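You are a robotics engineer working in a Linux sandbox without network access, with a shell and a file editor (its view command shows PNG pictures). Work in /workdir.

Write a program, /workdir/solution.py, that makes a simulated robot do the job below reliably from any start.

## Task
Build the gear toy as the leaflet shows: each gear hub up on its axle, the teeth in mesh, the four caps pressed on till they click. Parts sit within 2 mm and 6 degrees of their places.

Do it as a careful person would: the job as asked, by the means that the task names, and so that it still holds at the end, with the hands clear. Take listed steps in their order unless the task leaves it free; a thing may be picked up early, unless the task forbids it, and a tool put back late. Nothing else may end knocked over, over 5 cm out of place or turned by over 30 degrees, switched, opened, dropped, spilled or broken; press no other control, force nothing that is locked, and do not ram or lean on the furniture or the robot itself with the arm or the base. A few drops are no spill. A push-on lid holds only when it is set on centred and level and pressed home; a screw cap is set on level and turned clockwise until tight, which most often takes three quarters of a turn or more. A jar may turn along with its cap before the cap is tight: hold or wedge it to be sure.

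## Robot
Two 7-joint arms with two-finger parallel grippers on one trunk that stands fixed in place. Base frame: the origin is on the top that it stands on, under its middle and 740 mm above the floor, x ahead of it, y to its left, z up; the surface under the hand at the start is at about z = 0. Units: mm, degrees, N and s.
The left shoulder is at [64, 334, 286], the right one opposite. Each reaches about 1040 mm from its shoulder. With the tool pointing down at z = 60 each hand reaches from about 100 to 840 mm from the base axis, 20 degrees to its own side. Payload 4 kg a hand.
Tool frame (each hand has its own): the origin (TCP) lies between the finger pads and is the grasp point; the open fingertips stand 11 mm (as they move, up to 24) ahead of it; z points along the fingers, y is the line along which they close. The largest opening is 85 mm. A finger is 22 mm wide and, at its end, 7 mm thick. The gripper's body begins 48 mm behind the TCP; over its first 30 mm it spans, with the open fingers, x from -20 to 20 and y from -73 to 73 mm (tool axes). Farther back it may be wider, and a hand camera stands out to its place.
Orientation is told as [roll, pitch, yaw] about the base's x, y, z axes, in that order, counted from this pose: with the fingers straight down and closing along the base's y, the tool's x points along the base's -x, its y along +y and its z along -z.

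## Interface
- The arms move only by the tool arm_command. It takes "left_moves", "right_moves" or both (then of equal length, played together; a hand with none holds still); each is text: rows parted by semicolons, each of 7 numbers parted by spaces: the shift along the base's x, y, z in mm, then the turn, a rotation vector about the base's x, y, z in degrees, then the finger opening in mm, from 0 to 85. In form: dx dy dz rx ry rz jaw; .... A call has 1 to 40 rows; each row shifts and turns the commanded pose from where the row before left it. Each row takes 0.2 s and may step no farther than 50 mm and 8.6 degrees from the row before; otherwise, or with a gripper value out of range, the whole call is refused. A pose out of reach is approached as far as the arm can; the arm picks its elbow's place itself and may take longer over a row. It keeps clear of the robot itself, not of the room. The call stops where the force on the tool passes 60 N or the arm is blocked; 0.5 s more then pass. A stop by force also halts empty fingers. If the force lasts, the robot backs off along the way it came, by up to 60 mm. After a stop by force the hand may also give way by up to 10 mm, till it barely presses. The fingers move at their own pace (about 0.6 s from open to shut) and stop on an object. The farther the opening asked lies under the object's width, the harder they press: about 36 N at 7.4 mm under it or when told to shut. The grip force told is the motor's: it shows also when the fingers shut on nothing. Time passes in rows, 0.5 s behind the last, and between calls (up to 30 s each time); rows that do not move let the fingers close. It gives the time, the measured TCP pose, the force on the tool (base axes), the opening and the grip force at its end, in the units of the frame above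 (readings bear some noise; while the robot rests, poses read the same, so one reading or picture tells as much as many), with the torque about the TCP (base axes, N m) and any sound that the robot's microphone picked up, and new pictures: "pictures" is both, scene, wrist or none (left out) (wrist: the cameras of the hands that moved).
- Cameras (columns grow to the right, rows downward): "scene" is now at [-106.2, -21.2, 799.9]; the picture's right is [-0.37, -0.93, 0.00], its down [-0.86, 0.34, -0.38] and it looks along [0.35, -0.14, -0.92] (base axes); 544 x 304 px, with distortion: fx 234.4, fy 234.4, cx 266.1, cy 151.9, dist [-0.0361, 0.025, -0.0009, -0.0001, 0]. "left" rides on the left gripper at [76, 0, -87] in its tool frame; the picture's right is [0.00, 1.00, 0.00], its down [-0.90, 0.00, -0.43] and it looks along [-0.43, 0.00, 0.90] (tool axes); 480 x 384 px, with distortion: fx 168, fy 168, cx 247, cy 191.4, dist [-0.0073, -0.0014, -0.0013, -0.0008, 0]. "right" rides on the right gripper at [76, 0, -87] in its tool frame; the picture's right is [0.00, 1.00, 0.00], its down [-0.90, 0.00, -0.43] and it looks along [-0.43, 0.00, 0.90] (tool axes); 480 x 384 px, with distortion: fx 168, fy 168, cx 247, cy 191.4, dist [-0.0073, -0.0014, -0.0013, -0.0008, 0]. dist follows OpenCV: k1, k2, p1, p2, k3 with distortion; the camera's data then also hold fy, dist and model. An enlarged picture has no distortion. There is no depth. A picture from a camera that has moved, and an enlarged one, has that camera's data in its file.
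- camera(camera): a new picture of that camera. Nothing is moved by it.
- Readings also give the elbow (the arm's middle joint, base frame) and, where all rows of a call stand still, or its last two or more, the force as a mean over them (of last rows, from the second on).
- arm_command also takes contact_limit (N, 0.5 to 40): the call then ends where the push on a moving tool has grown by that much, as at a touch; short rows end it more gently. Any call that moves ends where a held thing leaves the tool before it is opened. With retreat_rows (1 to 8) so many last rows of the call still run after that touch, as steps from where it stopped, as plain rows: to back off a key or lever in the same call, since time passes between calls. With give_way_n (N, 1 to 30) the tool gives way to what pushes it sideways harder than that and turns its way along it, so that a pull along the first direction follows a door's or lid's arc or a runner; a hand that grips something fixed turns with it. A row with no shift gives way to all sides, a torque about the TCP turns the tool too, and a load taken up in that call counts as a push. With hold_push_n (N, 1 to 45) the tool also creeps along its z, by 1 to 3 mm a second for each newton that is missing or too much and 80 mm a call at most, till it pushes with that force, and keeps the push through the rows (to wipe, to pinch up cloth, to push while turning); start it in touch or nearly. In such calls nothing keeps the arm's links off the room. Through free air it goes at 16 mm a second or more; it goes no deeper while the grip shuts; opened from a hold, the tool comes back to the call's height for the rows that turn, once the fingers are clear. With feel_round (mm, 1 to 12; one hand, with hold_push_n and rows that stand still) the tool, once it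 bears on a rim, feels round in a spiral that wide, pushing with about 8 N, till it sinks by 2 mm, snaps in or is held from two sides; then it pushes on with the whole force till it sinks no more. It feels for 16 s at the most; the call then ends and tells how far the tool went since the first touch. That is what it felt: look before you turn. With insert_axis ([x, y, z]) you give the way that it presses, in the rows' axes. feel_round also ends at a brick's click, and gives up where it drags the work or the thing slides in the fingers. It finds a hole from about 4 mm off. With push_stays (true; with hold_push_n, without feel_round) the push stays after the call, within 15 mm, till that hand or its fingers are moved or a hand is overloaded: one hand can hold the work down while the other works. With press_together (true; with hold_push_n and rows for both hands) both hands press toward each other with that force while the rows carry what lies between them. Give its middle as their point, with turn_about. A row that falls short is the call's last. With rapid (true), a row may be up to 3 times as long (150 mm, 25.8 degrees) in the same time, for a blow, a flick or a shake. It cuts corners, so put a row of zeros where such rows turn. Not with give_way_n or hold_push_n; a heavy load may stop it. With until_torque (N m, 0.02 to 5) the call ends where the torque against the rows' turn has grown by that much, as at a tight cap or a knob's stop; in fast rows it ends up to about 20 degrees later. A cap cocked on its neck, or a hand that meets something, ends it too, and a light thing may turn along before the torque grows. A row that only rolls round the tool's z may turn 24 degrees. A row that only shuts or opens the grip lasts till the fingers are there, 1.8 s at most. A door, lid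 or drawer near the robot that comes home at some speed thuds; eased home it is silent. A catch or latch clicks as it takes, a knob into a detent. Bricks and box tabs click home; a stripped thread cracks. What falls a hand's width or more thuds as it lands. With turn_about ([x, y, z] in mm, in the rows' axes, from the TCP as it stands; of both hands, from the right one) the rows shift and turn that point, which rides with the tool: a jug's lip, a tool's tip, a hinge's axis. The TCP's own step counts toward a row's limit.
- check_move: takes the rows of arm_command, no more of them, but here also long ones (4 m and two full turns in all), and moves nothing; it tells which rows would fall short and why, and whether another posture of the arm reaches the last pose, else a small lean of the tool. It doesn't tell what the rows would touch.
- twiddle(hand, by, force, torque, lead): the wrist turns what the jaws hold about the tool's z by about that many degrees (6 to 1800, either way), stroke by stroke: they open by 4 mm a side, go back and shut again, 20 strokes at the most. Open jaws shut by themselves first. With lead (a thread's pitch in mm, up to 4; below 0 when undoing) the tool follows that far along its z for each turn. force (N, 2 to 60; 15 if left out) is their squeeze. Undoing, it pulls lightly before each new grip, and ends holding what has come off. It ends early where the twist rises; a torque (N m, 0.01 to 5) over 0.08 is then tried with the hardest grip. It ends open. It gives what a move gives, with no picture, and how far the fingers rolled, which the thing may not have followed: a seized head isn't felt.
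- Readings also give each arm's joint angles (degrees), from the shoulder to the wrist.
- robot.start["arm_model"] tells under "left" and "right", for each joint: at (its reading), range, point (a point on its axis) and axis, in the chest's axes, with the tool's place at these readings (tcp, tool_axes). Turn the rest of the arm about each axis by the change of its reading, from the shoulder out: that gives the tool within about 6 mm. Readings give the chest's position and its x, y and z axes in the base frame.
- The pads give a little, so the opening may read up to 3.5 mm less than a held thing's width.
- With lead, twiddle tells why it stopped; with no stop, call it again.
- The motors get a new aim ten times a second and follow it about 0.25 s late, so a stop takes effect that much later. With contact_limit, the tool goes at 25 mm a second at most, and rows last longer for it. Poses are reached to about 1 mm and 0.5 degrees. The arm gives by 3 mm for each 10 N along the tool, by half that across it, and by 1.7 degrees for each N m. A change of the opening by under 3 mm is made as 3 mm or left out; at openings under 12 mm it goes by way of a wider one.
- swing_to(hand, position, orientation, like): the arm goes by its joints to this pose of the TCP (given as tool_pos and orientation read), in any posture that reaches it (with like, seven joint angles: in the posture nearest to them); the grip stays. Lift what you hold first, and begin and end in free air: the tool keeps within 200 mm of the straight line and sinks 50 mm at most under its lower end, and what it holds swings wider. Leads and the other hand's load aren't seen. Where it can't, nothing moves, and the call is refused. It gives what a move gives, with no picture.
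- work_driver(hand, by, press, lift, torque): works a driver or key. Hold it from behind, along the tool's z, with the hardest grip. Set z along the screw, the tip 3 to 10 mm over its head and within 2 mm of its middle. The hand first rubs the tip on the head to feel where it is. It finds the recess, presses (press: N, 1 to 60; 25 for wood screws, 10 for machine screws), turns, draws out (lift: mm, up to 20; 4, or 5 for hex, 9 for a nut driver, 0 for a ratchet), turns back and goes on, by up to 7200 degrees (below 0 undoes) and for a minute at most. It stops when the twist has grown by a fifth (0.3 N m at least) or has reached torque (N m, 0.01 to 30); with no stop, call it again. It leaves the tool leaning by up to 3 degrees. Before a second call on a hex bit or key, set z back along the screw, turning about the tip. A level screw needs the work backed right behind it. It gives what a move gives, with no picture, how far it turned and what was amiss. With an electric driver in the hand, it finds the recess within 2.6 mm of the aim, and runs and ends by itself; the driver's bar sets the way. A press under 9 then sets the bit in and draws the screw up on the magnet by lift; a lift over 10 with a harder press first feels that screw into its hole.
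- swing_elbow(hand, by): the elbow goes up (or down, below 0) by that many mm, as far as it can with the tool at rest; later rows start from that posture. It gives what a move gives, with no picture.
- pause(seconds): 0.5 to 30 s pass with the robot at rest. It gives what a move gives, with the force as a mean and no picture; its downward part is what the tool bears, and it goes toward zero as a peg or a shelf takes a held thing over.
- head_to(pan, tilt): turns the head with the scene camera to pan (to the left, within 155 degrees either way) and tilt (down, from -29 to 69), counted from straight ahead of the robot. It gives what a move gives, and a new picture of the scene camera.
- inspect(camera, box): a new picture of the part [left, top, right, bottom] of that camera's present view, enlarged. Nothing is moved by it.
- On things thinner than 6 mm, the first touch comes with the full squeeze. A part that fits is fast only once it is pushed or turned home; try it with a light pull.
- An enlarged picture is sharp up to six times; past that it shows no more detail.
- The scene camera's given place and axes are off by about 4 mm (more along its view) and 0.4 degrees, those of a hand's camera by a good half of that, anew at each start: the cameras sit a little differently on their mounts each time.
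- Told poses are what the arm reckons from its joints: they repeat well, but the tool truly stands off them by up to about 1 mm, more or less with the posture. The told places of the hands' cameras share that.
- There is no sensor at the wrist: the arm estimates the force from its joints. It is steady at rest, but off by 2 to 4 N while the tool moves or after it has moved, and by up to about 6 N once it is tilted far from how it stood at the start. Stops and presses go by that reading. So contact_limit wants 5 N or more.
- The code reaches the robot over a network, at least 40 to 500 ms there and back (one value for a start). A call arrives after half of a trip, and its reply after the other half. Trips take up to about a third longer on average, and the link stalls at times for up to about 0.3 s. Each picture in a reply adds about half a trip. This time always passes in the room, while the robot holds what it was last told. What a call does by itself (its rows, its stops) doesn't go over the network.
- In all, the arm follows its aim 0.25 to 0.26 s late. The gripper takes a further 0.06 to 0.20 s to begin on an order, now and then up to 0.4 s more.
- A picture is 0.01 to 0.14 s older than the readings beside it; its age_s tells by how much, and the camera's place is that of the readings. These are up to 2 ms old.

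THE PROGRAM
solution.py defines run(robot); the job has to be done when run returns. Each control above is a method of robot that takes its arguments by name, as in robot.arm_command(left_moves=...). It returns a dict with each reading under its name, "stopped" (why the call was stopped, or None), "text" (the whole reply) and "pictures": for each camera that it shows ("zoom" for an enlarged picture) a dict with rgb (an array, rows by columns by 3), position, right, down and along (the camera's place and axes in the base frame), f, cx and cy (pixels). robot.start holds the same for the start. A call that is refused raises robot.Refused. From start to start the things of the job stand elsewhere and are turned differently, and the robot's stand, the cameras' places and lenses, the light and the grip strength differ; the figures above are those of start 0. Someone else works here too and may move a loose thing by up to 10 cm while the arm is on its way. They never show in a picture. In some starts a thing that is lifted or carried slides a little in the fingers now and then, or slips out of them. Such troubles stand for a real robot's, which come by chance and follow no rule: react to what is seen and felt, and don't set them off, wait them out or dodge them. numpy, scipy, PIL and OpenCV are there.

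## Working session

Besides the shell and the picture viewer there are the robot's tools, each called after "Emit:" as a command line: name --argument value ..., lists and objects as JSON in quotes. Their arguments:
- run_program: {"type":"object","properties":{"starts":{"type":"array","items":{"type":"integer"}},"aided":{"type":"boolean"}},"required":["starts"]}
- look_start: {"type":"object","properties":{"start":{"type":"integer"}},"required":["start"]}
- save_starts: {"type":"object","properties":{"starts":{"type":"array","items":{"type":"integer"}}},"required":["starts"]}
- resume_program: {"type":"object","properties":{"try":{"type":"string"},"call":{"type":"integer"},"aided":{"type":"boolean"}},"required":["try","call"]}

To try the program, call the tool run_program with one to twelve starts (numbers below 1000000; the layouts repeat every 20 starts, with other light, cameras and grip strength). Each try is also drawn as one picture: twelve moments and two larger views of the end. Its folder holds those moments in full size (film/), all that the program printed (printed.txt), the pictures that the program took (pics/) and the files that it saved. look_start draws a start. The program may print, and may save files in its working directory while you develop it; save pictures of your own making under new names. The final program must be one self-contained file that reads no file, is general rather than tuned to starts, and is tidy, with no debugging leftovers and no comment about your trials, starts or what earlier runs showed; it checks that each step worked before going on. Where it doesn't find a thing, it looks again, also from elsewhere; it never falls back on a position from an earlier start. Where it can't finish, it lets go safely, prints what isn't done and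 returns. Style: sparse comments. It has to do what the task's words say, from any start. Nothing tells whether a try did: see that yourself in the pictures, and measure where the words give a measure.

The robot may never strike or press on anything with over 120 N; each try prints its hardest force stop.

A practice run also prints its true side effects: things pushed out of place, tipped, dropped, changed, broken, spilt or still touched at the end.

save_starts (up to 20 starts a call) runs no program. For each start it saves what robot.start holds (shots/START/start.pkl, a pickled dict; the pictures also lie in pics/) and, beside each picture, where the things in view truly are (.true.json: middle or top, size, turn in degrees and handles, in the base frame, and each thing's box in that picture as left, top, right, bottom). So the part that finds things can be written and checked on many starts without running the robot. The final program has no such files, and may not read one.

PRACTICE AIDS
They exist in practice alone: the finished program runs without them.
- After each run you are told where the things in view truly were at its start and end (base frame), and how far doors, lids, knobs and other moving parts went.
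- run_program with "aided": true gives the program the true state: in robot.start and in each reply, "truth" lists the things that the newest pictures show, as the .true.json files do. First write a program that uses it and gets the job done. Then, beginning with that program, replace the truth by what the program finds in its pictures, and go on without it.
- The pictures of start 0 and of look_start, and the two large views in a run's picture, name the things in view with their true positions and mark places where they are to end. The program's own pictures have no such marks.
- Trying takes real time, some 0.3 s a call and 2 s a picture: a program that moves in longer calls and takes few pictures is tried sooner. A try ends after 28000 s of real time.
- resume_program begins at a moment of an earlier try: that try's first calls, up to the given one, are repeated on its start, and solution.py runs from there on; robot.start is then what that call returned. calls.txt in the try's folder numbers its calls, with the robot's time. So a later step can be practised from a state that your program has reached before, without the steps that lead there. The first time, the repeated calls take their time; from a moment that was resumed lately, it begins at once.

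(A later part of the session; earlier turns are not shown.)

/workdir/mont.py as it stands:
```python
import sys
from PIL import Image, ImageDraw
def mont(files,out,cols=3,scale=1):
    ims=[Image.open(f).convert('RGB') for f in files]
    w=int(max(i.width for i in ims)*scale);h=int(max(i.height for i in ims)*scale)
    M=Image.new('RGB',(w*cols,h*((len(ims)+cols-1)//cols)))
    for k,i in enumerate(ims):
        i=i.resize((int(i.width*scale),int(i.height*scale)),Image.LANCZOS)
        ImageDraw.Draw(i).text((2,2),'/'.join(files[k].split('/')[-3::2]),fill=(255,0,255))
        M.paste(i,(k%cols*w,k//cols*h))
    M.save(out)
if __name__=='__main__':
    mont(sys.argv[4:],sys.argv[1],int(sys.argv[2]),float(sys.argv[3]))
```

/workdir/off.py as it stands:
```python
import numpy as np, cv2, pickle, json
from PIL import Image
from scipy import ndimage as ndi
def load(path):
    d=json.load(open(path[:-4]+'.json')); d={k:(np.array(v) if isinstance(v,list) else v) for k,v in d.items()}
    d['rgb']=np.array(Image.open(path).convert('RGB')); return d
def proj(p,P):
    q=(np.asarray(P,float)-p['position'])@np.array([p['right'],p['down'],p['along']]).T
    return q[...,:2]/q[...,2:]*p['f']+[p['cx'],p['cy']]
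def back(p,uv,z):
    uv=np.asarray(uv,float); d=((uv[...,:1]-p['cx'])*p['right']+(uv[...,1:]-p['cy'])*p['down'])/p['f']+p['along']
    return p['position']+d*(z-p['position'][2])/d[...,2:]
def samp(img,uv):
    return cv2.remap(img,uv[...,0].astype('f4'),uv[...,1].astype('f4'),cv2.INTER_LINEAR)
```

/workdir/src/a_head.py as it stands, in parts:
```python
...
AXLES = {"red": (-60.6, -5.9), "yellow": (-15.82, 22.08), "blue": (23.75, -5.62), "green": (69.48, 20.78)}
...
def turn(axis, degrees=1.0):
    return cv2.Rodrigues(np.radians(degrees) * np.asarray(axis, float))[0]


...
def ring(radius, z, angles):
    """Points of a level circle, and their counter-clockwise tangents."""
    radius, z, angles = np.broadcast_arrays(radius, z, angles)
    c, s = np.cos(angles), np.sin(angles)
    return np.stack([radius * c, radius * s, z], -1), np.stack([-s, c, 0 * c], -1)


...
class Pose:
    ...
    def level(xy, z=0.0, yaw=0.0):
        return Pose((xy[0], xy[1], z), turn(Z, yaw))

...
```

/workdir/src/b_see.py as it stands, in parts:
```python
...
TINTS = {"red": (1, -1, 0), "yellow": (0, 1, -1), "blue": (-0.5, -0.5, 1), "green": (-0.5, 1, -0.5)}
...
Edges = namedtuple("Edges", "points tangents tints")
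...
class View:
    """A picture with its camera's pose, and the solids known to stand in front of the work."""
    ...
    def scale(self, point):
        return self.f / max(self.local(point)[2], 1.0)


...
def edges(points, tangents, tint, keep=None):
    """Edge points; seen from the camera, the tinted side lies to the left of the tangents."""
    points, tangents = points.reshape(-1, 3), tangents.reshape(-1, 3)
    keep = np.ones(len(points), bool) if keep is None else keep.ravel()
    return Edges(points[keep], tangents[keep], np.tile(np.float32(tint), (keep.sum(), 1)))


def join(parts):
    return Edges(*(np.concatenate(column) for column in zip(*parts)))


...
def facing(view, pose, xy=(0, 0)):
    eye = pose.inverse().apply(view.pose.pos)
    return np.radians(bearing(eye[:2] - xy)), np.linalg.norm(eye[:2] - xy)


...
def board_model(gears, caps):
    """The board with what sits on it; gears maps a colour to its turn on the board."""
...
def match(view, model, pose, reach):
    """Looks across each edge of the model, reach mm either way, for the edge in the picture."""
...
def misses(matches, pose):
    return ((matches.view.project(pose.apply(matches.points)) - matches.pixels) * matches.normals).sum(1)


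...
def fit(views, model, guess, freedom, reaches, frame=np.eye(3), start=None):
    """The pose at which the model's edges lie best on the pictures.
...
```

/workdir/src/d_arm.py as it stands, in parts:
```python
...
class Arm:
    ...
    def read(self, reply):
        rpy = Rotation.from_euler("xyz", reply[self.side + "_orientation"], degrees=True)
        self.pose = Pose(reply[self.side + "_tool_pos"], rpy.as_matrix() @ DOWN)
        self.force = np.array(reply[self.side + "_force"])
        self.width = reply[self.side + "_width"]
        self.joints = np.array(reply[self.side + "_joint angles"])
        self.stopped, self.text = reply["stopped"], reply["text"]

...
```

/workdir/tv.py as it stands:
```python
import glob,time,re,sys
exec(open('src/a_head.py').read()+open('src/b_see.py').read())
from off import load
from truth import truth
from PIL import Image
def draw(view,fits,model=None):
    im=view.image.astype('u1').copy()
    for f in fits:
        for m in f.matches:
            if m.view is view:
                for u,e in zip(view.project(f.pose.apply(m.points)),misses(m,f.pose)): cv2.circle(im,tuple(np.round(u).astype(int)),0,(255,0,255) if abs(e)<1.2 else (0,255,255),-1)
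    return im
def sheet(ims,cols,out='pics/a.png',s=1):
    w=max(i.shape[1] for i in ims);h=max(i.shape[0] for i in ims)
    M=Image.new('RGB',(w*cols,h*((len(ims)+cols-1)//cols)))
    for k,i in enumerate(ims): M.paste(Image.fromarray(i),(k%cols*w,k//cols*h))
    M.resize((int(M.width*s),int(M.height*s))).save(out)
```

Emit:
run_program --starts '[17]'

```text
start 17: the program ran to its end; ended at 410 s after 236 calls; force stops 0; side effects: none; picture: runs/009_start17/film.png
truly, at the start (base frame, mm): gear board middle [284.0, 24.0, 26.0], turned 179.0 degrees; red gear middle [380.0, -117.0, 17.0], turned 21.0 degrees; yellow gear middle [224.0, -115.0, 10.0], turned -97.0 degrees; blue gear middle [463.0, 26.0, 10.0], turned -133.0 degrees; green gear middle [396.0, 183.0, 10.0], turned -75.0 degrees; axle cap middle [284.0, 131.0, 9.0], turned -127.0 degrees; axle cap middle [315.0, 289.0, 9.0], turned -56.0 degrees; axle cap middle [354.0, -221.0, 9.0], turned -32.0 degrees; axle cap middle [455.0, -278.0, 9.0], turned -30.0 degrees; leaflet middle [626.0, -32.0, 133.0], turned -90.0 degrees; top plate middle [375.0, 435.0, 24.0], turned -86.0 degrees; lantern rib middle [410.0, 573.0, 75.0], turned -90.0 degrees; lantern rib middle [365.0, 573.0, 75.0], turned -90.0 degrees
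truly, at the end (base frame, mm): gear board middle [283.0, 23.0, 26.0], turned 179.0 degrees; red gear middle [344.0, 28.0, 39.0], turned 165.0 degrees; yellow gear middle [298.0, 1.0, 32.0], turned -126.0 degrees; blue gear middle [259.0, 29.0, 32.0], turned 159.0 degrees; green gear middle [213.0, 3.0, 32.0], turned -13.0 degrees; axle cap middle [344.0, 29.0, 52.0], turned -80.0 degrees; axle cap middle [259.0, 29.0, 52.0], turned -102.0 degrees; axle cap middle [299.0, 1.0, 52.0], turned 25.0 degrees; axle cap middle [213.0, 3.0, 52.0], turned 33.0 degrees; lantern rib middle [410.0, 573.0, 75.0], turned -90.0 degrees; lantern rib middle [365.0, 573.0, 75.0], turned -90.0 degrees; lantern rib middle [320.0, 573.0, 75.0], turned -90.0 degrees; top plate middle [375.0, 435.0, 24.0], turned -86.0 degrees; lantern base middle [335.0, 750.0, 78.0], turned -90.0 degrees; leaflet middle [629.0, 750.0, 133.0], turned -90.0 degrees
calls 236 time 410.2 cpu 12
```

```bash
cd /workdir && grep -v "joints allow" runs/009_start17/trace.txt | sed -n '44,400p' | cut -c1-230 | grep -v fit_board; grep -i -E "click|sound|heard" runs/009_start17/trace.txt | cut -c1-300
```

```text
   < scene_board = [287.39 15.28 -0.88 y179.0 r[-0.03 -0.02]]
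   #25 > scene_leaflet = [529.00 -27.00 0.00 y0.0 r[0. 0.]]
  #30 > take_stock (view,view,view,view)  yellow[222.64 -112.90 0.32 y-13.9 r[-0.    0.01]] green[395.15 181.95 0.45 y-7.8 r[ 0.01 -0.04]] red[378.44 -115.95 0.92 y20.8 r[-0.04 -0.1 ]] blue[461.14 25.75 0.71 y-0.7 r[-0.03 -0.11]] 
 #30 > fit_part red red
  #30 > pick red[378.44 -115.95 0.92 y20.8 r[-0.04 -0.1 ]] red
   #30 > travel right [378.38 -115.92 122.92 y30.8 r0.1] 
   #33 > spot right red[378.44 -115.95 0.92 y20.8 r[-0.04 -0.1 ]] 110 = red[380.52 -115.03 2.65 y21.2 r[ 0.01 -0.03]]
   #36 > measure right red[380.52 -115.03 2.65 y21.2 r[ 0.01 -0.03]] () = Fit([379.79 -115.97 1.09 y21.2 r[ 0.13 -0.31]] 0.97 n239)
   #39 > measure right red[379.79 -115.97 1.09 y21.2 r[ 0.13 -0.31]] (view) = Fit([379.46 -115.71 0.61 y21.2 r[ 0.12 -0.35]] 0.96 n182)
  < pick = Grasp(-9 right [0.00 0.00 32.00 y10.0 r0.0] True) red[-0.05 0.00 34.68 y9.8 r0.3]
  #42 > aim_at_axle right red
   #42 > travel right [403.01 39.71 102.68 y-170.7 r0.3] 
   #43 > look_at_load right = Fit([402.17 39.97 68.21 y178.8 r[-0.04  0.14]] 0.97 n173) red[0.56 0.74 34.59 y10.2 r0.3]
   #44 > look_at_board right (arr,arr,arr)
   < look_at_board = Fit([284.17 24.30 0.74 y179.3 r[-0.04 -0.01]] 0.80 n191)
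  < aim_at_axle = [344.79 29.66 21.78 y179.4 r[0. 0.]]
  #46 > seat_gear right [344.79 29.66 21.78 y179.4 r[0. 0.]]
   #48 > lower right [344.79 29.66 21.78 y179.4 r[0. 0.]] -2
   < lower = 0.73 F[-2.   0.5  5.7] [345.40 28.90 57.10 y-170.6 r0.3]
   #49 > let_go right
 #51 > fit_part yellow yellow
  #51 > pick yellow[222.64 -112.90 0.32 y-13.9 r[-0.    0.01]] yellow
   #51 > travel right [222.64 -112.90 122.32 y56.1 r0.0] 
   #53 > spot right yellow[222.64 -112.90 0.32 y-13.9 r[-0.    0.01]] 110 = yellow[223.31 -112.98 1.29 y-13.4 r[-0.02  0.01]]
   #56 > measure right yellow[223.31 -112.98 1.29 y-13.4 r[-0.02  0.01]] () = Fit([223.11 -113.64 1.00 y-13.4 r[ 0.19 -0.19]] 1.00 n163)
   #59 > measure right yellow[223.11 -113.64 1.00 y-13.4 r[ 0.19 -0.19]] (view) = Fit([223.00 -113.99 0.70 y-13.4 r[ 0.09 -0.24]] 0.98 n146)
  < pick = Grasp(-12 right [0.00 0.00 32.00 y70.0 r0.0] True) yellow[0.12 0.00 32.90 y69.5 r0.2]
  #62 > aim_at_axle right yellow
   #62 > travel right [263.52 -27.22 100.90 y38.8 r0.2] 
   #63 > look_at_load right = Fit([262.97 -25.88 66.61 y-36.9 r[ 0.26 -0.27]] 0.94 n100) yellow[0.21 -1.16 33.99 y75.8 r0.4]
   #64 > look_at_board right (arr,arr)
   < look_at_board = Fit([282.94 24.66 -0.24 y179.2 r[0.03 0.03]] 0.82 n254)
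   #66 > meshing_yaw view [283.19 24.67 0.26 y179.4 r[ 0.05 -0.1 ]] yellow = 1036.89
  < aim_at_axle = [298.68 2.37 22.27 y-43.1 r[0. 0.]]
  #66 > seat_gear right [298.68 2.37 22.27 y-43.1 r[0. 0.]]
   #74 > lower right [298.68 2.37 22.27 y-43.1 r[0. 0.]] -2
   < lower = -0.46 F[-1.4  1.9  2.1] [299.00 1.10 55.80 y32.6 r0.4]
   #75 > let_go right
 #77 > fit_part blue blue
  #77 > pick blue[461.14 25.75 0.71 y-0.7 r[-0.03 -0.11]] blue
   #77 > travel right [461.08 25.77 122.71 y39.3 r0.1] 
   #79 > spot right blue[461.14 25.75 0.71 y-0.7 r[-0.03 -0.11]] 110 = blue[462.95 27.91 2.25 y-0.4 r[ 0.02 -0.01]]
   #82 > measure right blue[462.95 27.91 2.25 y-0.4 r[ 0.02 -0.01]] () = Fit([462.44 27.05 1.23 y-0.4 r[ 0.11 -0.26]] 0.95 n231)
   #85 > measure right blue[462.44 27.05 1.23 y-0.4 r[ 0.11 -0.26]] (view) = Fit([462.01 26.97 0.63 y-0.4 r[ 0.14 -0.24]] 0.92 n176)
  < pick = Grasp(-11 right [0.00 0.00 32.00 y40.0 r0.0] True) blue[-0.25 0.00 33.67 y39.6 r0.5]
  #88 > aim_at_axle right blue
   #88 > travel right [208.02 50.48 101.67 y-21.2 r0.5] 
   #89 > look_at_load right = Fit([206.43 51.44 67.47 y-60.1 r[ 0.02 -0.07]] 0.97 n158) blue[-1.38 -0.39 34.34 y39.2 r0.5]
   #90 > look_at_board right (arr,arr)
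   < look_at_board = Fit([283.12 25.27 0.81 y179.4 r[-0.03 -0.  ]] 0.83 n215)
   #92 > meshing_yaw view [283.22 25.25 0.66 y179.5 r[-0.05 -0.08]] blue = 443.30
  < aim_at_axle = [259.45 31.12 22.62 y-68.3 r[0. 0.]]
  #92 > seat_gear right [259.45 31.12 22.62 y-68.3 r[0. 0.]]
   #98 > lower right [259.45 31.12 22.62 y-68.3 r[0. 0.]] -2
   < lower = -0.55 F[-1.2  1.6  3. ] [260.80 30.20 56.40 y-29.0 r0.4]
   #99 > let_go right
 #101 > fit_part green green
  #101 > pick green[395.15 181.95 0.45 y-7.8 r[ 0.01 -0.04]] green
   #101 > travel right [387.49 -559.34 340.00 y-125.0 r0.0] 
   #103 > travel left [395.13 181.95 122.45 y-27.8 r0.0] 
   #106 > spot left green[395.15 181.95 0.45 y-7.8 r[ 0.01 -0.04]] 110 = green[395.61 182.33 1.23 y-7.6 r[ 0.01 -0.02]]
   #109 > measure left green[395.61 182.33 1.23 y-7.6 r[ 0.01 -0.02]] () = Fit([394.93 182.25 0.78 y-7.7 r[ 0.03 -0.23]] 1.00 n204)
   #112 > measure left green[394.93 182.25 0.78 y-7.7 r[ 0.03 -0.23]] (view) = Fit([394.97 182.05 0.62 y-7.7 r[-0.03 -0.22]] 0.99 n160)
  < pick = Grasp(-9 left [0.00 0.00 32.00 y-20.0 r0.0] True) green[0.57 0.00 33.08 y-19.9 r0.1]
  #115 > aim_at_axle left green
   #115 > travel left [166.56 -16.16 101.08 y24.5 r0.1] 
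   #116 > look_at_load left = Fit([165.84 -17.41 67.35 y44.2 r[0.16 0.36]] 0.99 n137) green[-0.88 0.86 33.35 y-19.8 r0.1]
   #117 > look_at_board left (arr,arr)
   < look_at_board = Fit([283.32 23.27 0.69 y179.3 r[ 0.07 -0.11]] 0.94 n186)
   #119 > meshing_yaw view [283.44 23.21 0.69 y179.3 r[ 0.18 -0.24]] green = 707.36
  < aim_at_axle = [213.49 3.14 22.33 y54.9 r[0. 0.]]
  #119 > seat_gear left [213.49 3.14 22.33 y54.9 r[0. 0.]]
   #127 > lower left [213.49 3.14 22.33 y54.9 r[0. 0.]] -2
   < lower = -0.18 F[1.2 0.1 5. ] [213.80 3.90 55.50 y34.9 r0.3]
   #128 > let_go left
 #130 > fit_part cap red
  #130 > pick cap[283.69 131.20 -0.38 y-0.0 r[ 0.01 -0.01]] red
   #130 > travel left [283.69 131.20 116.12 y-40.0 r0.0] 
   #132 > spot left cap[283.69 131.20 -0.38 y-0.0 r[ 0.01 -0.01]] 110 = cap[282.40 130.81 -1.59 y-0.0 r[0.01 0.02]]
   #135 > measure left cap[282.40 130.81 -1.59 y-0.0 r[0.01 0.02]] () = Fit([282.75 130.20 0.60 y0.0 r[0.03 0.02]] 1.00 n60)
   #138 > measure left cap[282.75 130.20 0.60 y0.0 r[0.03 0.02]] (view) = Fit([282.70 130.22 0.51 y0.0 r[0.01 0.03]] 0.81 n120)
  < pick = Grasp(-12 left [0.00 0.00 26.50 y-40.0 r0.0] True) cap[0.39 0.00 24.29 y-39.9 r0.0]
  #141 > aim_at_axle left red
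   #141 > travel left [311.18 25.89 92.29 y4.4 r0.0] 
   #142 > look_at_load left = Fit([310.32 24.27 67.76 y44.1 r[-0.03  0.17]] 0.97 n39) cap[-0.73 1.17 24.44 y-39.9 r0.1]
   #143 > look_at_board left (arr)
   < look_at_board = Fit([283.32 23.30 0.29 y179.4 r[ 0.01 -0.12]] 0.96 n178)
  < aim_at_axle = [343.37 28.29 41.14 y44.1 r[0. 0.]]
  #145 > seat_cap left [343.37 28.29 41.14 y44.1 r[0. 0.]] red
   #147 > lower left [343.37 28.29 41.14 y44.1 r[0. 0.]] -2
   < lower = 3.62 F[-0.9  1.4  1.3] [344.30 29.40 69.20 y4.2 r0.2]
   #148 > lower left [343.37 28.29 41.14 y44.1 r[0. 0.]] -12 12
   < lower = 1.72 F[ 0.1  0.9 -3.2] [344.50 29.70 67.30 y4.1 r0.2]
   #149 > lower left [343.37 28.29 41.14 y44.1 r[0. 0.]] -12 20
   < lower = 0.52 F[-0.8  3.1 -0.1] [344.70 29.50 66.10 y4.2 r0.2]
   #150 > lower left [343.37 28.29 41.14 y44.1 r[0. 0.]] -12 30
   < lower = 0.42 F[-5.5  8.4 26.2] [344.70 29.40 66.00 y4.2 r0.3]
   #151 > let_go left 6
   #153 > measure left cap[343.37 28.29 41.14 y44.1 r[0. 0.]] = Fit([344.12 28.19 43.79 y44.1 r[-0.02  0.02]] 1.00 n60)
 #154 > fit_part cap yellow
  #154 > pick cap[353.47 -219.98 -0.48 y0.0 r[-0.   -0.01]] yellow
   #154 > travel left [387.63 559.52 340.00 y125.0 r0.0] 
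   #156 > travel right [353.47 -219.98 116.02 y20.0 r0.0] 
   #159 > spot right cap[353.47 -219.98 -0.48 y0.0 r[-0.   -0.01]] 110 = cap[352.57 -220.22 -1.92 y-0.0 r[-0.    0.02]]
   #162 > measure right cap[352.57 -220.22 -1.92 y-0.0 r[-0.    0.02]] () = Fit([353.15 -220.10 0.18 y-0.0 r[-0.03  0.01]] 1.00 n60)
   #165 > measure right cap[353.15 -220.10 0.18 y-0.0 r[-0.03  0.01]] (view) = Fit([353.41 -219.97 0.88 y-0.0 r[-0.09  0.09]] 0.94 n120)
  < pick = Grasp(-9 right [0.00 0.00 26.50 y20.0 r0.0] True) cap[0.21 0.00 23.82 y20.2 r0.1]
  #168 > aim_at_axle right yellow
   #168 > travel right [292.98 -31.13 91.82 y79.6 r0.1] 
   #169 > look_at_load right = Fit([292.07 -29.69 67.37 y59.1 r[ 0.2  -0.21]] 0.97 n39) cap[1.34 -1.46 24.04 y20.2 r0.1]
   #170 > look_at_board right (arr)
   < look_at_board = Fit([283.04 24.85 0.51 y179.6 r[ 0.04 -0.05]] 0.93 n300)
  < aim_at_axle = [298.52 2.22 42.14 y59.1 r[0. 0.]]
  #172 > seat_cap right [298.52 2.22 42.14 y59.1 r[0. 0.]] yellow
   #177 > lower right [298.52 2.22 42.14 y59.1 r[0. 0.]] -2
   < lower = 2.62 F[-2.   2.2  0.3] [300.00 1.00 68.80 y79.3 r0.1]
   #178 > lower right [298.52 2.22 42.14 y59.1 r[0. 0.]] -12 12
   < lower = 1.51 F[-3.1  1.9 -1.5] [299.50 0.70 67.70 y79.3 r0.1]
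   #179 > lower right [298.52 2.22 42.14 y59.1 r[0. 0.]] -12 20
   < lower = 0.02 F[-2.2  1.2  1.6] [299.70 0.80 66.20 y79.3 r0.1]
   #180 > let_go right 6
   #182 > measure right cap[298.52 2.22 42.14 y59.1 r[0. 0.]] = Fit([300.49 10.70 60.36 y59.1 r[ 0.02 -0.05]] 0.73 n60)
 #183 > fit_part cap blue
  #183 > pick cap[315.59 287.45 -0.47 y-0.0 r[ 0.01 -0.01]] blue
   #183 > travel right [387.49 -559.34 340.00 y-125.0 r0.0] 
   #185 > travel left [315.59 287.44 116.03 y-10.0 r0.0]
   posture off [-10.54   0.1  -10.6   -0.19  -0.    -0.12  -0.26] [  5.44  -1.     0.   101.59   0.    79.42 -89.74]
   #188 > spot left cap[315.59 287.45 -0.47 y-0.0 r[ 0.01 -0.01]] 110 = cap[313.34 287.83 -1.41 y-0.0 r[0.   0.01]]
   #191 > measure left cap[313.34 287.83 -1.41 y-0.0 r[0.   0.01]] () = Fit([313.76 287.33 0.53 y-0.0 r[ 0.   -0.01]] 1.00 n60)
   #194 > measure left cap[313.76 287.33 0.53 y-0.0 r[ 0.   -0.01]] (view) = Fit([313.73 287.37 0.45 y-0.0 r[ 0.02 -0.06]] 0.93 n120)
  < pick = Grasp(-9 left [0.00 0.00 26.50 y-10.0 r0.0] True) cap[0.12 0.00 24.45 y-10.1 r0.2]
  #197 > aim_at_axle left blue
   #197 > travel left [240.90 57.47 92.45 y-55.5 r0.2] 
   #198 > look_at_load left = Fit([239.59 55.63 67.62 y-45.6 r[-0.31 -0.01]] 1.00 n41) cap[1.07 1.78 24.49 y-10.1 r0.2]
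   #199 > look_at_board left (arr)
   < look_at_board = Fit([282.94 22.55 0.58 y179.2 r[ 0.02 -0.11]] 0.96 n215)
  < aim_at_axle = [258.83 28.81 42.19 y-45.6 r[0. 0.]]
  #201 > seat_cap left [258.83 28.81 42.19 y-45.6 r[0. 0.]] blue
   #203 > lower left [258.83 28.81 42.19 y-45.6 r[0. 0.]] -2
   < lower = 2.33 F[-0.2  1.9  0.3] [259.90 30.90 69.00 y-55.6 r0.2]
   #204 > lower left [258.83 28.81 42.19 y-45.6 r[0. 0.]] -12 12
   < lower = -0.57 F[-0.7  3.5 -2.8] [259.30 31.00 66.10 y-55.6 r0.2]
   #205 > let_go left 6
   #207 > measure left cap[258.83 28.81 42.19 y-45.6 r[0. 0.]] = Fit([258.56 28.87 43.55 y-45.6 r[-0.01 -0.05]] 1.00 n60)
 #208 > fit_part cap green
  #208 > pick cap[453.76 -277.34 -0.48 y-0.0 r[-0. -0.]] green
   #208 > travel left [387.63 559.52 340.00 y125.0 r0.0] 
   #210 > travel right [453.75 -277.33 116.02 y10.0 r0.0]
   posture off [-10.44   0.12 -10.3   -0.13  -0.2   -0.09  -0.06] [  5.44  -1.02   0.   101.53   0.    79.49 -89.44]
   #213 > spot right cap[453.76 -277.34 -0.48 y-0.0 r[-0. -0.]] 110 = cap[453.34 -276.70 -1.39 y-0.0 r[-0.01  0.01]]
   #216 > measure right cap[453.34 -276.70 -1.39 y-0.0 r[-0.01  0.01]] () = Fit([454.11 -276.92 0.41 y0.0 r[ 0. -0.]] 1.00 n60)
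   #219 > measure right cap[454.11 -276.92 0.41 y0.0 r[ 0. -0.]] (view) = Fit([454.42 -276.81 1.14 y0.0 r[-0.07  0.08]] 0.85 n120)
  < pick = Grasp(-9 right [0.00 0.00 26.50 y10.0 r0.0] True) cap[0.84 0.00 24.16 y9.8 r0.2]
  #222 > aim_at_axle right green
   #222 > travel right [201.27 -28.30 92.16 y69.0 r0.2] 
   #223 > look_at_load right = Fit([200.69 -26.75 67.93 y59.3 r[-0.11  0.09]] 0.97 n37) cap[1.35 -0.95 24.37 y9.8 r0.2]
   #224 > look_at_board right (arr)
   < look_at_board = Fit([282.29 24.71 1.14 y179.4 r[ 0.05 -0.15]] 0.93 n178)
  < aim_at_axle = [212.57 4.04 42.26 y59.3 r[0. 0.]]
  #226 > seat_cap right [212.57 4.04 42.26 y59.3 r[0. 0.]] green
   #228 > lower right [212.57 4.04 42.26 y59.3 r[0. 0.]] -2
   < lower = 1.77 F[-1.   0.2 -1.8] [213.30 2.80 68.40 y69.0 r0.3]
   #229 > lower right [212.57 4.04 42.26 y59.3 r[0. 0.]] -12 12
   < lower = 0.88 F[-1.   0.6 -0.7] [213.30 3.10 67.50 y69.0 r0.4]
   #230 > lower right [212.57 4.04 42.26 y59.3 r[0. 0.]] -12 20
   < lower = -0.62 F[-1.5  0.1 -0.1] [213.30 3.20 66.00 y69.0 r0.3]
   #231 > let_go right 6
   #233 > measure right cap[212.57 4.04 42.26 y59.3 r[0. 0.]] = Fit([212.43 3.91 43.89 y59.3 r[-0.04 -0.07]] 1.00 n60)
 #234 > travel right [387.49 -559.34 340.00 y-125.0 r0.0] 
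    #149 t271.0 arm_command STOP left joints allow a turn about the tool's z of: [290.0, -190.0] | heard: snap | stopped in row 3 (left hand): the force on the tool changed by as much as was asked; the commanded pose now lies on the row's line, as far along as the tool got
    #179 t315.8 arm_command STOP right joints allow a turn about the tool's z of: [260.0, -210.0] | heard: snap | stopped in row 3 (right hand): the force on the tool changed by as much as was asked; the commanded pose now lies on the row's line, as far along as the tool got
    #205 t358.4 arm_command STOP left joints allow a turn about the tool's z of: [240.0, -240.0] | heard: snap | stopped in row 3 (left hand): the force on the tool changed by as much as was asked; the commanded pose now lies on the row's line, as far along as the tool got
    #229 t397.5 arm_command STOP right joints allow a turn about the tool's z of: [230.0, -240.0] | heard: snap | stopped in row 5 (right hand): the force on the tool changed by as much as was asked; the commanded pose now lies on the row's line, as far along as the tool got
```

View /workdir/runs/009_start17/film.png

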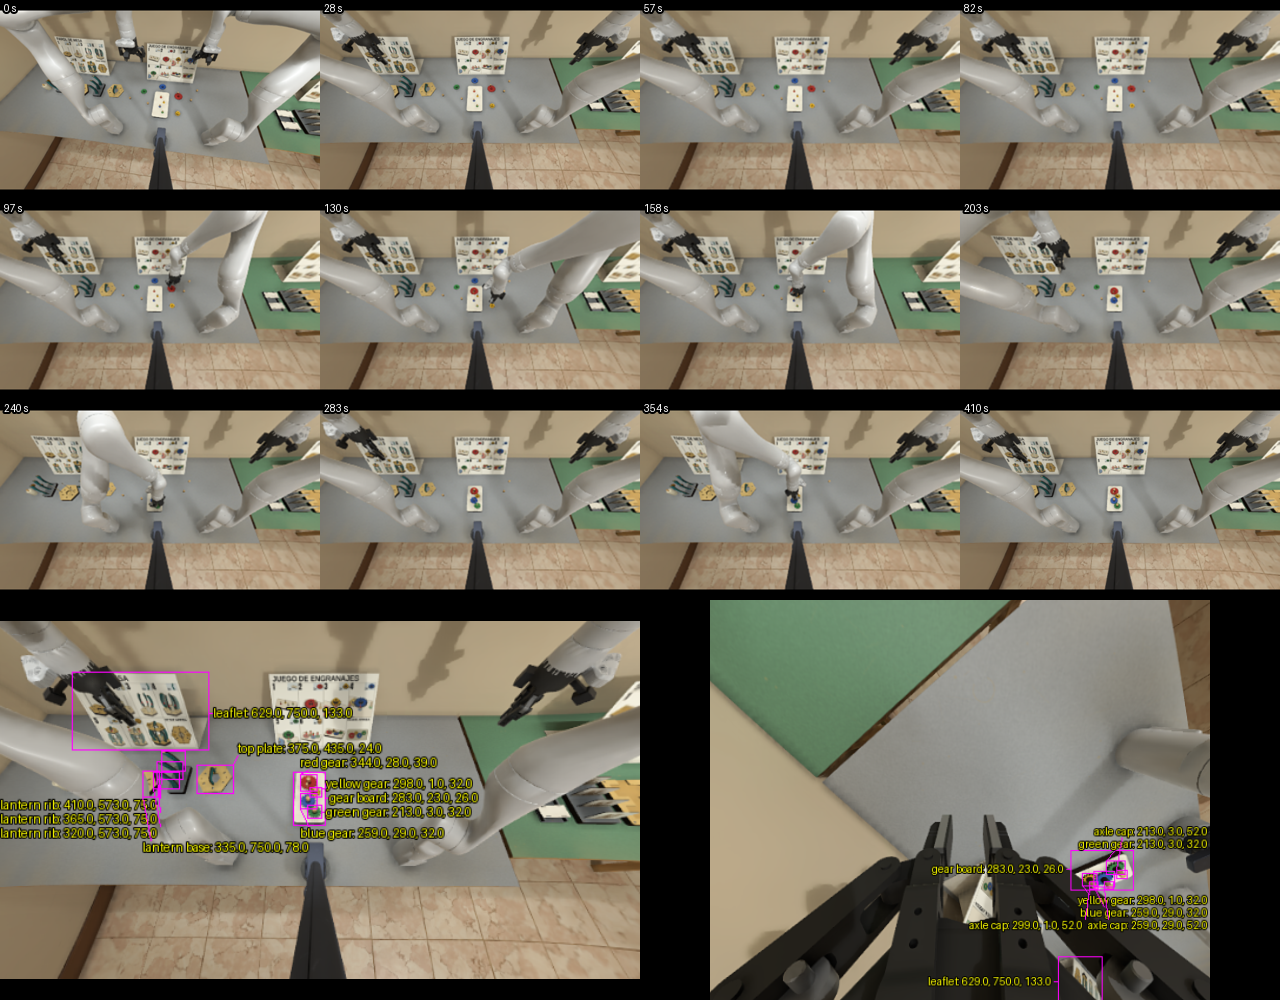

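```bash
cd /workdir && ls runs/009_start17/pics | grep png | tr '\n' ' '; python3 mont.py pics/a.png 5 0.62 $(for n in 044 045 046 064 065 066 091 092 118 119 143 144 145 154 171 183 200 208 225 234; do echo runs/009_start17/pics/${n}_zoom.png; done)
```

```text
000_left.png 000_right.png 000_scene.png 007_scene.png 008_zoom.png 009_zoom.png 013_zoom.png 014_zoom.png 015_zoom.png 018_zoom.png 021_zoom.png 025_zoom.png 028_zoom.png 031_zoom.png 034_zoom.png 035_zoom.png 036_zoom.png 037_zoom.png 038_zoom.png 039_zoom.png 045_zoom.png 049_zoom.png 052_zoom.png 058_zoom.png 059_zoom.png 060_zoom.png 070_zoom.png 073_zoom.png 077_zoom.png 081_zoom.png 082_zoom.png 083_zoom.png 099_zoom.png 103_zoom.png 106_zoom.png 111_zoom.png 112_zoom.png 113_zoom.png 130_zoom.png 134_zoom.png 137_zoom.png 142_zoom.png 143_zoom.png 144_zoom.png 159_zoom.png 163_zoom.png 166_zoom.png 170_zoom.png 171_zoom.png 172_zoom.png 182_zoom.png 189_zoom.png 192_zoom.png 196_zoom.png 200_zoom.png 201_zoom.png 202_zoom.png 214_zoom.png 221_zoom.png 224_zoom.png 227_zoom.png 231_zoom.png 232_zoom.png 233_zoom.png 241_zoom.png 248_zoom.png 251_zoom.png 254_zoom.png 258_zoom.png 259_zoom.png 260_zoom.png 269_zoom.png Traceback (most recent call last):
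  File "/workdir/mont.py", line 13, in <module>
    mont(sys.argv[4:],sys.argv[1],int(sys.argv[2]),float(sys.argv[3]))
    ~~~~^^^^^^^^^^^^^^^^^^^^^^^^^^^^^^^^^^^^^^^^^^^^^^^^^^^^^^^^^^^^^^
  File "/workdir/mont.py", line 4, in mont
    ims=[Image.open(f).convert('RGB') for f in files]
         ~~~~~~~~~~^^^
    fp = builtins.open(filename, "rb")
FileNotFoundError: [Errno 2] No such file or directory: 'runs/009_start17/pics/044_zoom.png'
```

View /workdir/pics/a.png

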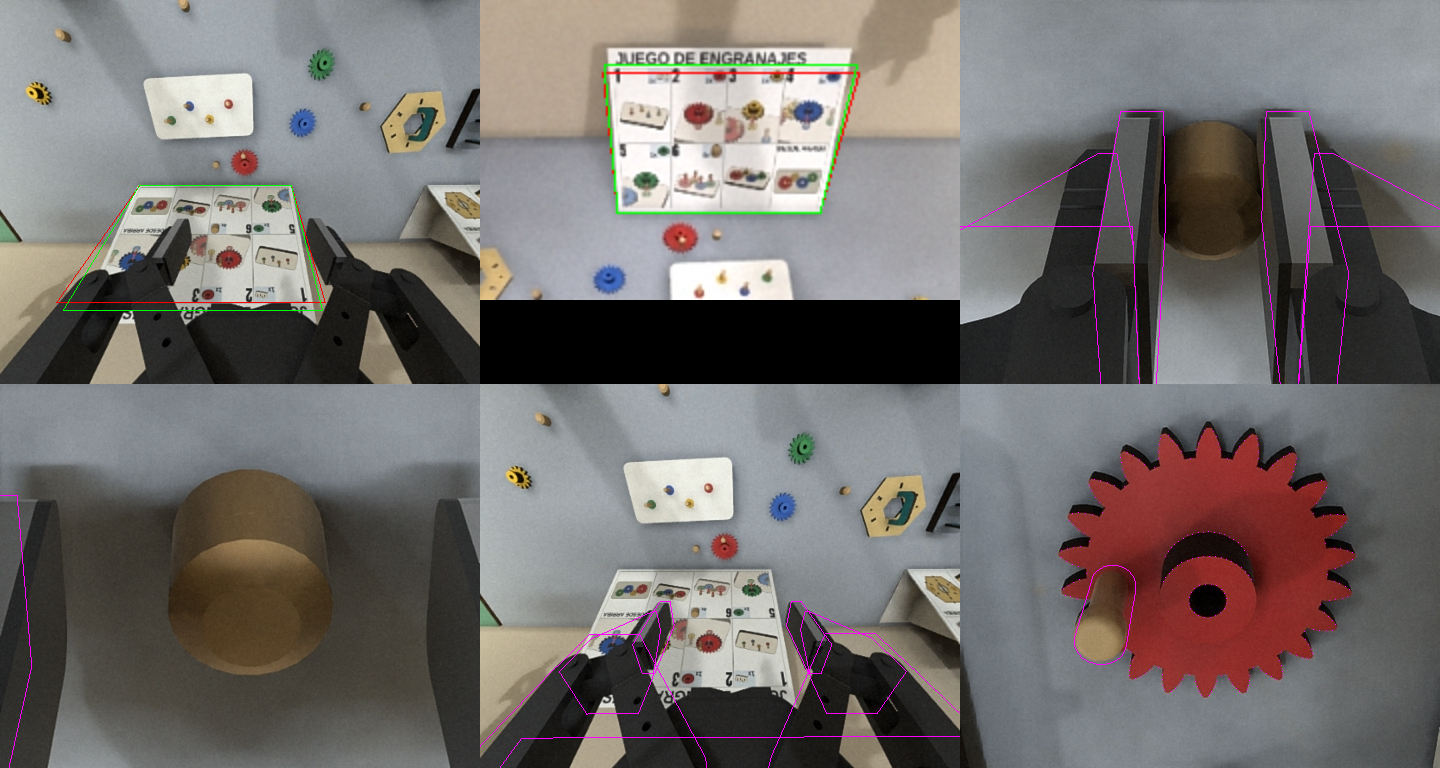

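```bash
cd /workdir && python3 mont.py pics/a.png 4 0.75 $(for n in 058 059 060 081 082 083 113 144 170 171 172 182 202 214 241 269; do echo runs/009_start17/pics/${n}_zoom.png; done); sed -n 40,52p runs/009_start17/calls.txt; grep -n "STOP" runs/009_start17/trace.txt | cut -c1-50 | head -30
```

```text
40 101.5 s inspect
41 103.6 s arm_command
42 105.0 s arm_command
43 113.2 s swing_to
44 113.4 s inspect
45 113.7 s inspect
46 114.0 s inspect
47 115.6 s arm_command
48 116.6 s arm_command
49 119.3 s arm_command
50 121.0 s arm_command
51 122.4 s arm_command
52 130.2 s swing_to
219:    #148 t269.8 arm_command STOP left joints a
222:    #149 t271.0 arm_command STOP left joints a
225:    #150 t272.7 arm_command STOP left joints a
264:    #178 t314.4 arm_command STOP right joints 
267:    #179 t315.8 arm_command STOP right joints 
270:    #180 t317.4 arm_command STOP right joints 
304:    #204 t357.1 arm_command STOP left joints a
307:    #205 t358.4 arm_command STOP left joints a
341:    #229 t397.5 arm_command STOP right joints 
344:    #230 t398.9 arm_command STOP right joints 
347:    #231 t400.5 arm_command STOP right joints 
```

View /workdir/pics/a.png

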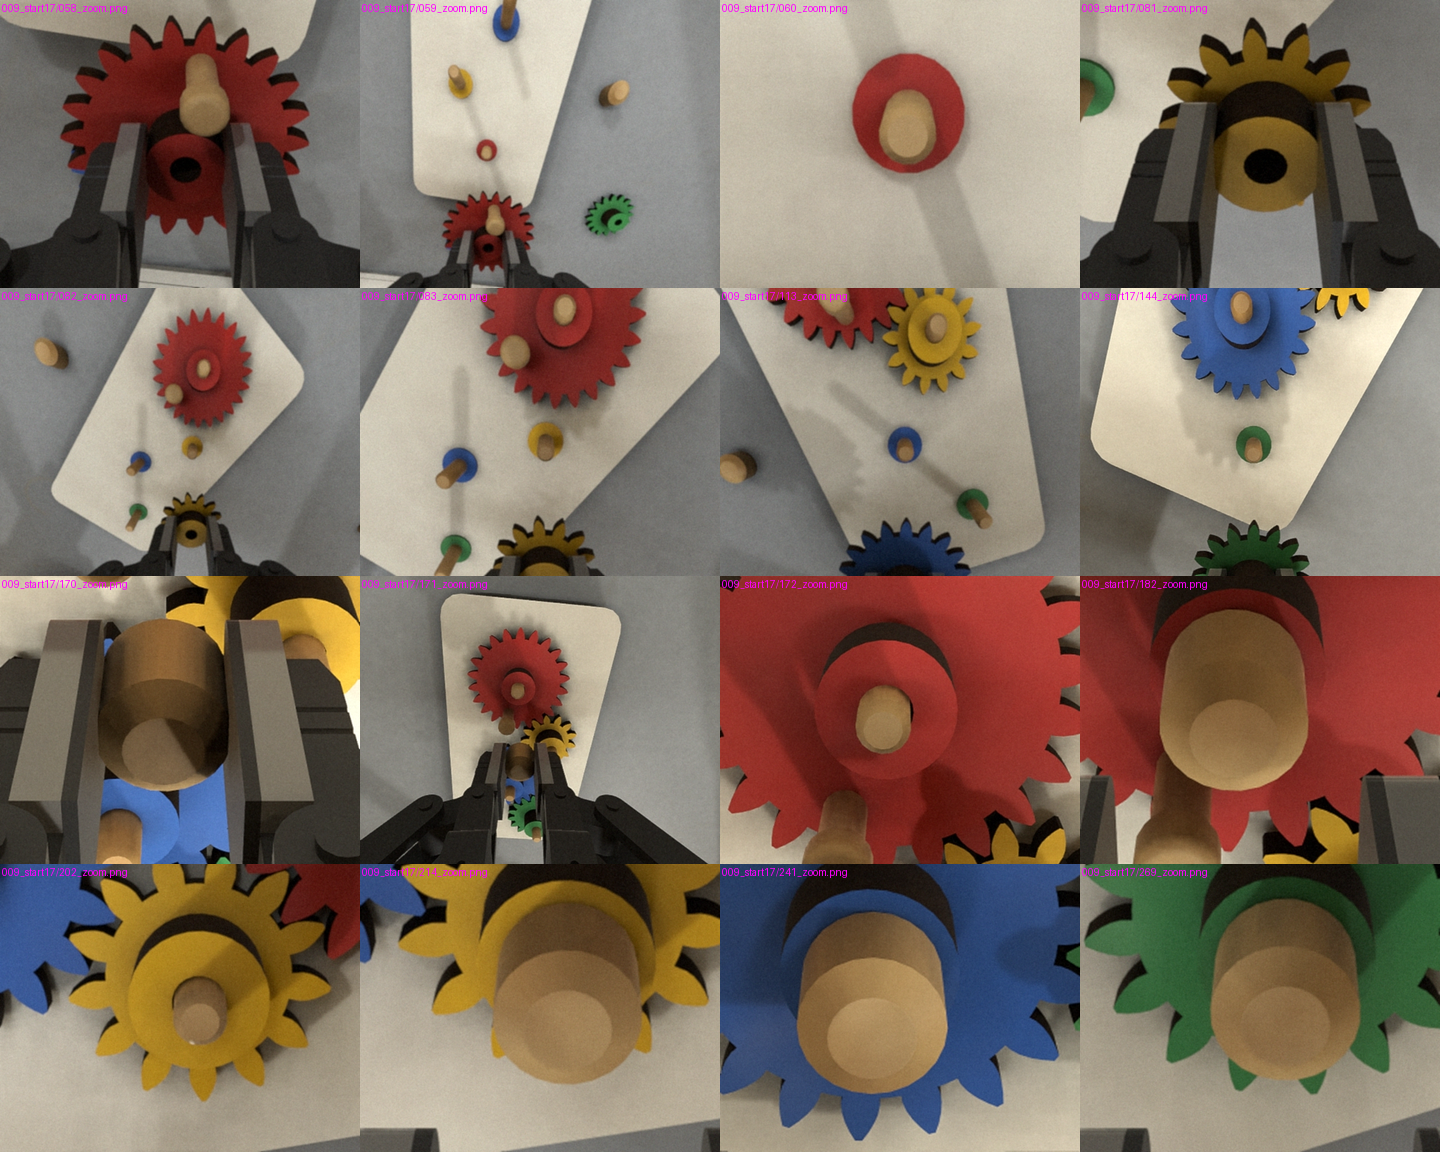

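```bash
cd /workdir && cat > t5.py <<'E'
exec(open('tv.py').read()); exec(open('src/d_arm.py').read())
ims=[]
for n,err in (('025',Pose((-0.09,1.64,2.7),turn([.07,-.11,0]))),('028',Pose((-0.09,1.64,2.7),turn([.07,-.11,0]))),('018',Pose((1.18,2.14,4.76),turn([.43,.01,0])))):
    v=View(load(f'runs/009_start17/pics/{n}_zoom.png'),err)
    f=fit([v],board_model({},set()),Pose.level((283.4,23.5),0,179.3),(15,15,1.5,.15,.15,6),(3,1.5,1,.7))
    print(f.pose.pos,f.share); m=f.matches[0]; e=misses(m,f.pose)/v.scale(f.pose.pos); P=m.points
    for name,k in dict(xp=P[:,0]>112,xm=P[:,0]<-112,yp=P[:,1]>59,ym=P[:,1]<-59,wash=(P[:,2]<23)&(abs(P[:,0])<100)&(abs(P[:,1])<50),pin=P[:,2]>30).items():
        print(name,k.sum(),np.percentile(e[k],[10,50,90]).round(2),end='; ')
    print()
    ims.append(draw(v,[f]))
sheet(ims,3,s=1.1)
for n in ('000_left','170_zoom','231_zoom','000_right','200_zoom'):
    p=load(f'runs/009_start17/pics/{n}.png'); print(n,p['position'],p['right'],p['age_s'])
E
python3 t5.py
```

```text
[2.83415787e+02 2.49127778e+01 1.23486509e-02] 0.8013245033112583
xp 10 [-0.08 -0.04 -0.  ]; xm 11 [-0.09 -0.04  0.04]; yp 21 [-0.19 -0.12 -0.07]; ym 24 [-0.33 -0.21 -0.09]; wash 96 [0.29 0.98 1.41]; pin 135 [-0.08  0.2   0.37]; 
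[ 2.83563468e+02  2.49136957e+01 -1.05436608e-01] 0.7927631578947368
xp 5 [-0.18 -0.06 -0.  ]; xm 11 [-0.15 -0.13 -0.02]; yp 21 [-0.3  -0.2  -0.14]; ym 24 [-0.05  0.01  0.07]; wash 97 [0.24 0.87 1.39]; pin 136 [0.02 0.18 0.34]; 
[283.49492503  23.28506463  -0.31219055] 0.805921052631579
xp 6 [-0.06 -0.02 -0.  ]; xm 11 [-0.14 -0.08 -0.05]; yp 21 [-0.11 -0.03  0.04]; ym 20 [-0.18 -0.11 -0.01]; wash 98 [0.13 0.72 1.24]; pin 136 [-0.05  0.11  0.23]; 
000_left [332.  210.3 426.6] [-4.e-04  1.e+00  2.e-03] 0.036
170_zoom [385.9  30.2 179.5] [ 7.420e-02 -9.972e-01 -6.000e-04] 0.03
231_zoom [282.6  -5.9 180. ] [-0.8249 -0.5653  0.0027] 0.042
000_right [ 419.4 -221.7  364.3] [2.0e-04 1.0e+00 1.4e-03] 0.054
200_zoom [305.7  43.5 179.6] [ 0.9829 -0.1843  0.0021] 0.025
```

View /workdir/pics/a.png

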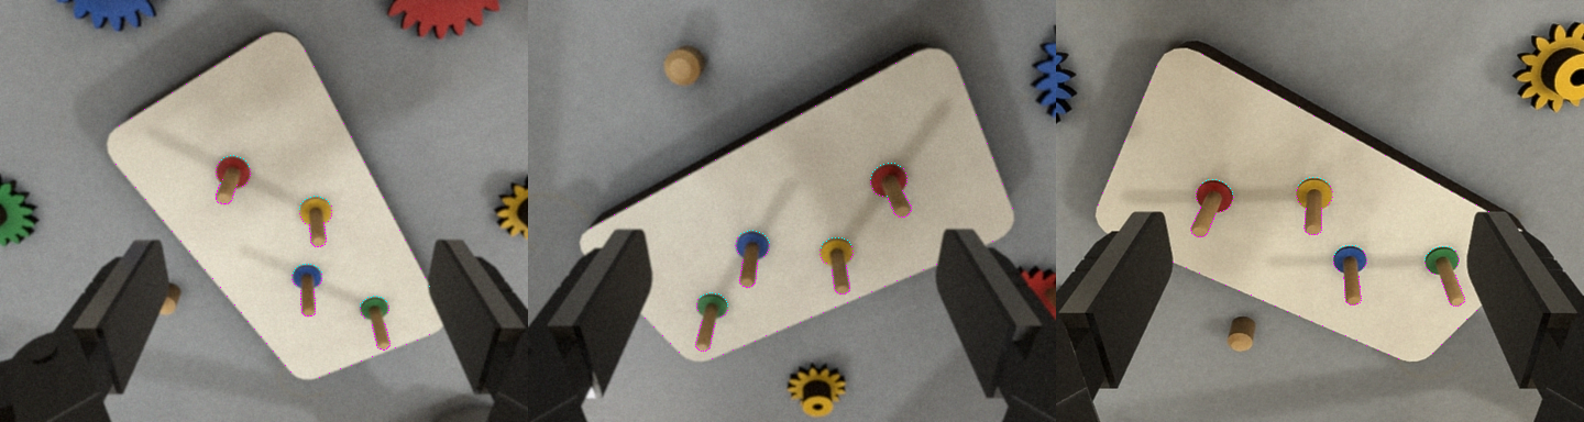

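```bash
cd /workdir && cat > t6.py <<'E'
exec(open('tv.py').read()); exec(open('src/d_arm.py').read())
R=Pose((-0.09,1.64,2.7),turn([.07,-.11,0])); L=Pose((1.18,2.14,4.76),turn([.43,.01,0]))
rows=[]
for n,err in (('025',R),('028',R),('031',R),('018',L),('021',L),('015',L),('059',R)):
    v=View(load(f'runs/009_start17/pics/{n}_zoom.png'),err)
    bm=board_model({},set())
    def nowash(view,pose):
        e=bm(view,pose); k=~((e.points[:,2]<23)&(abs(e.points[:,0])<100)&(abs(e.points[:,1])<50)); return Edges(*(c[k] for c in e))
    f=fit([v],nowash,Pose.level((283.4,23.5),0,179.3),(15,15,1.5,.15,.15,6),(3,1.5,1,.7))
    out=[]
    for c,xy in AXLES.items():
        t,d=facing(v,f.pose,xy)
        for name,a in (('near',np.linspace(-.6,.6,9)),('side',np.r_[np.linspace(1.3,1.8,5),-np.linspace(1.3,1.8,5)])):
            p,tg=ring(9.0,22,t+a); m=match(v,lambda *_:edges(p+(*xy,0),tg,TINTS[c]),f.pose,2)
            out.append(f'{c[0]}{name} {np.median(misses(m,f.pose))/v.scale(f.pose.pos):.2f}')
    print(n,round(f.share,2),f.pose.pos.round(2),' '.join(out))
E
python3 t6.py
```

```text
025 0.97 [2.8343e+02 2.4920e+01 7.0000e-02] rnear -0.14 rside -0.06 ynear -0.12 yside 0.01 bnear -0.35 bside -0.10 gnear -0.39 gside 0.05
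028 0.95 [ 2.8356e+02  2.4900e+01 -8.0000e-02] rnear -0.31 rside -0.19 ynear -0.26 yside -0.03 bnear -0.40 bside -0.16 gnear -0.38 gside 0.02
031 0.96 [283.27  24.9   -0.34] rnear -0.42 rside 0.06 ynear -0.29 yside 0.14 bnear -0.35 bside -0.14 gnear -0.20 gside -0.09
018 0.94 [ 2.8351e+02  2.3280e+01 -2.8000e-01] rnear -0.55 rside -0.29 ynear -0.36 yside -0.24 bnear -0.62 bside -0.33 gnear -0.39 gside -0.20
021 0.99 [283.52  23.49  -0.31] rnear -0.59 rside -0.09 ynear -0.54 yside -0.09 bnear -0.73 bside -0.28 gnear -0.57 gside -0.35
015 0.94 [ 2.8331e+02  2.3570e+01 -1.1000e-01] rnear -0.33 rside -0.26 ynear -0.42 yside -0.22 bnear -0.59 bside -0.18 gnear -0.51 gside -0.20
059 0.81 [284.05  24.37   0.73] rnear -0.27 rside -0.01 ynear -0.17 yside -0.09 bnear -0.48 bside -0.26 gnear nan gside nan
numpy/_core/fromnumeric.py:3860: RuntimeWarning: Mean of empty slice.
  return _methods._mean(a, axis=axis, dtype=dtype,
numpy/_core/_methods.py:144: RuntimeWarning: invalid value encountered in scalar divide
  ret = ret.dtype.type(ret / rcount)
```

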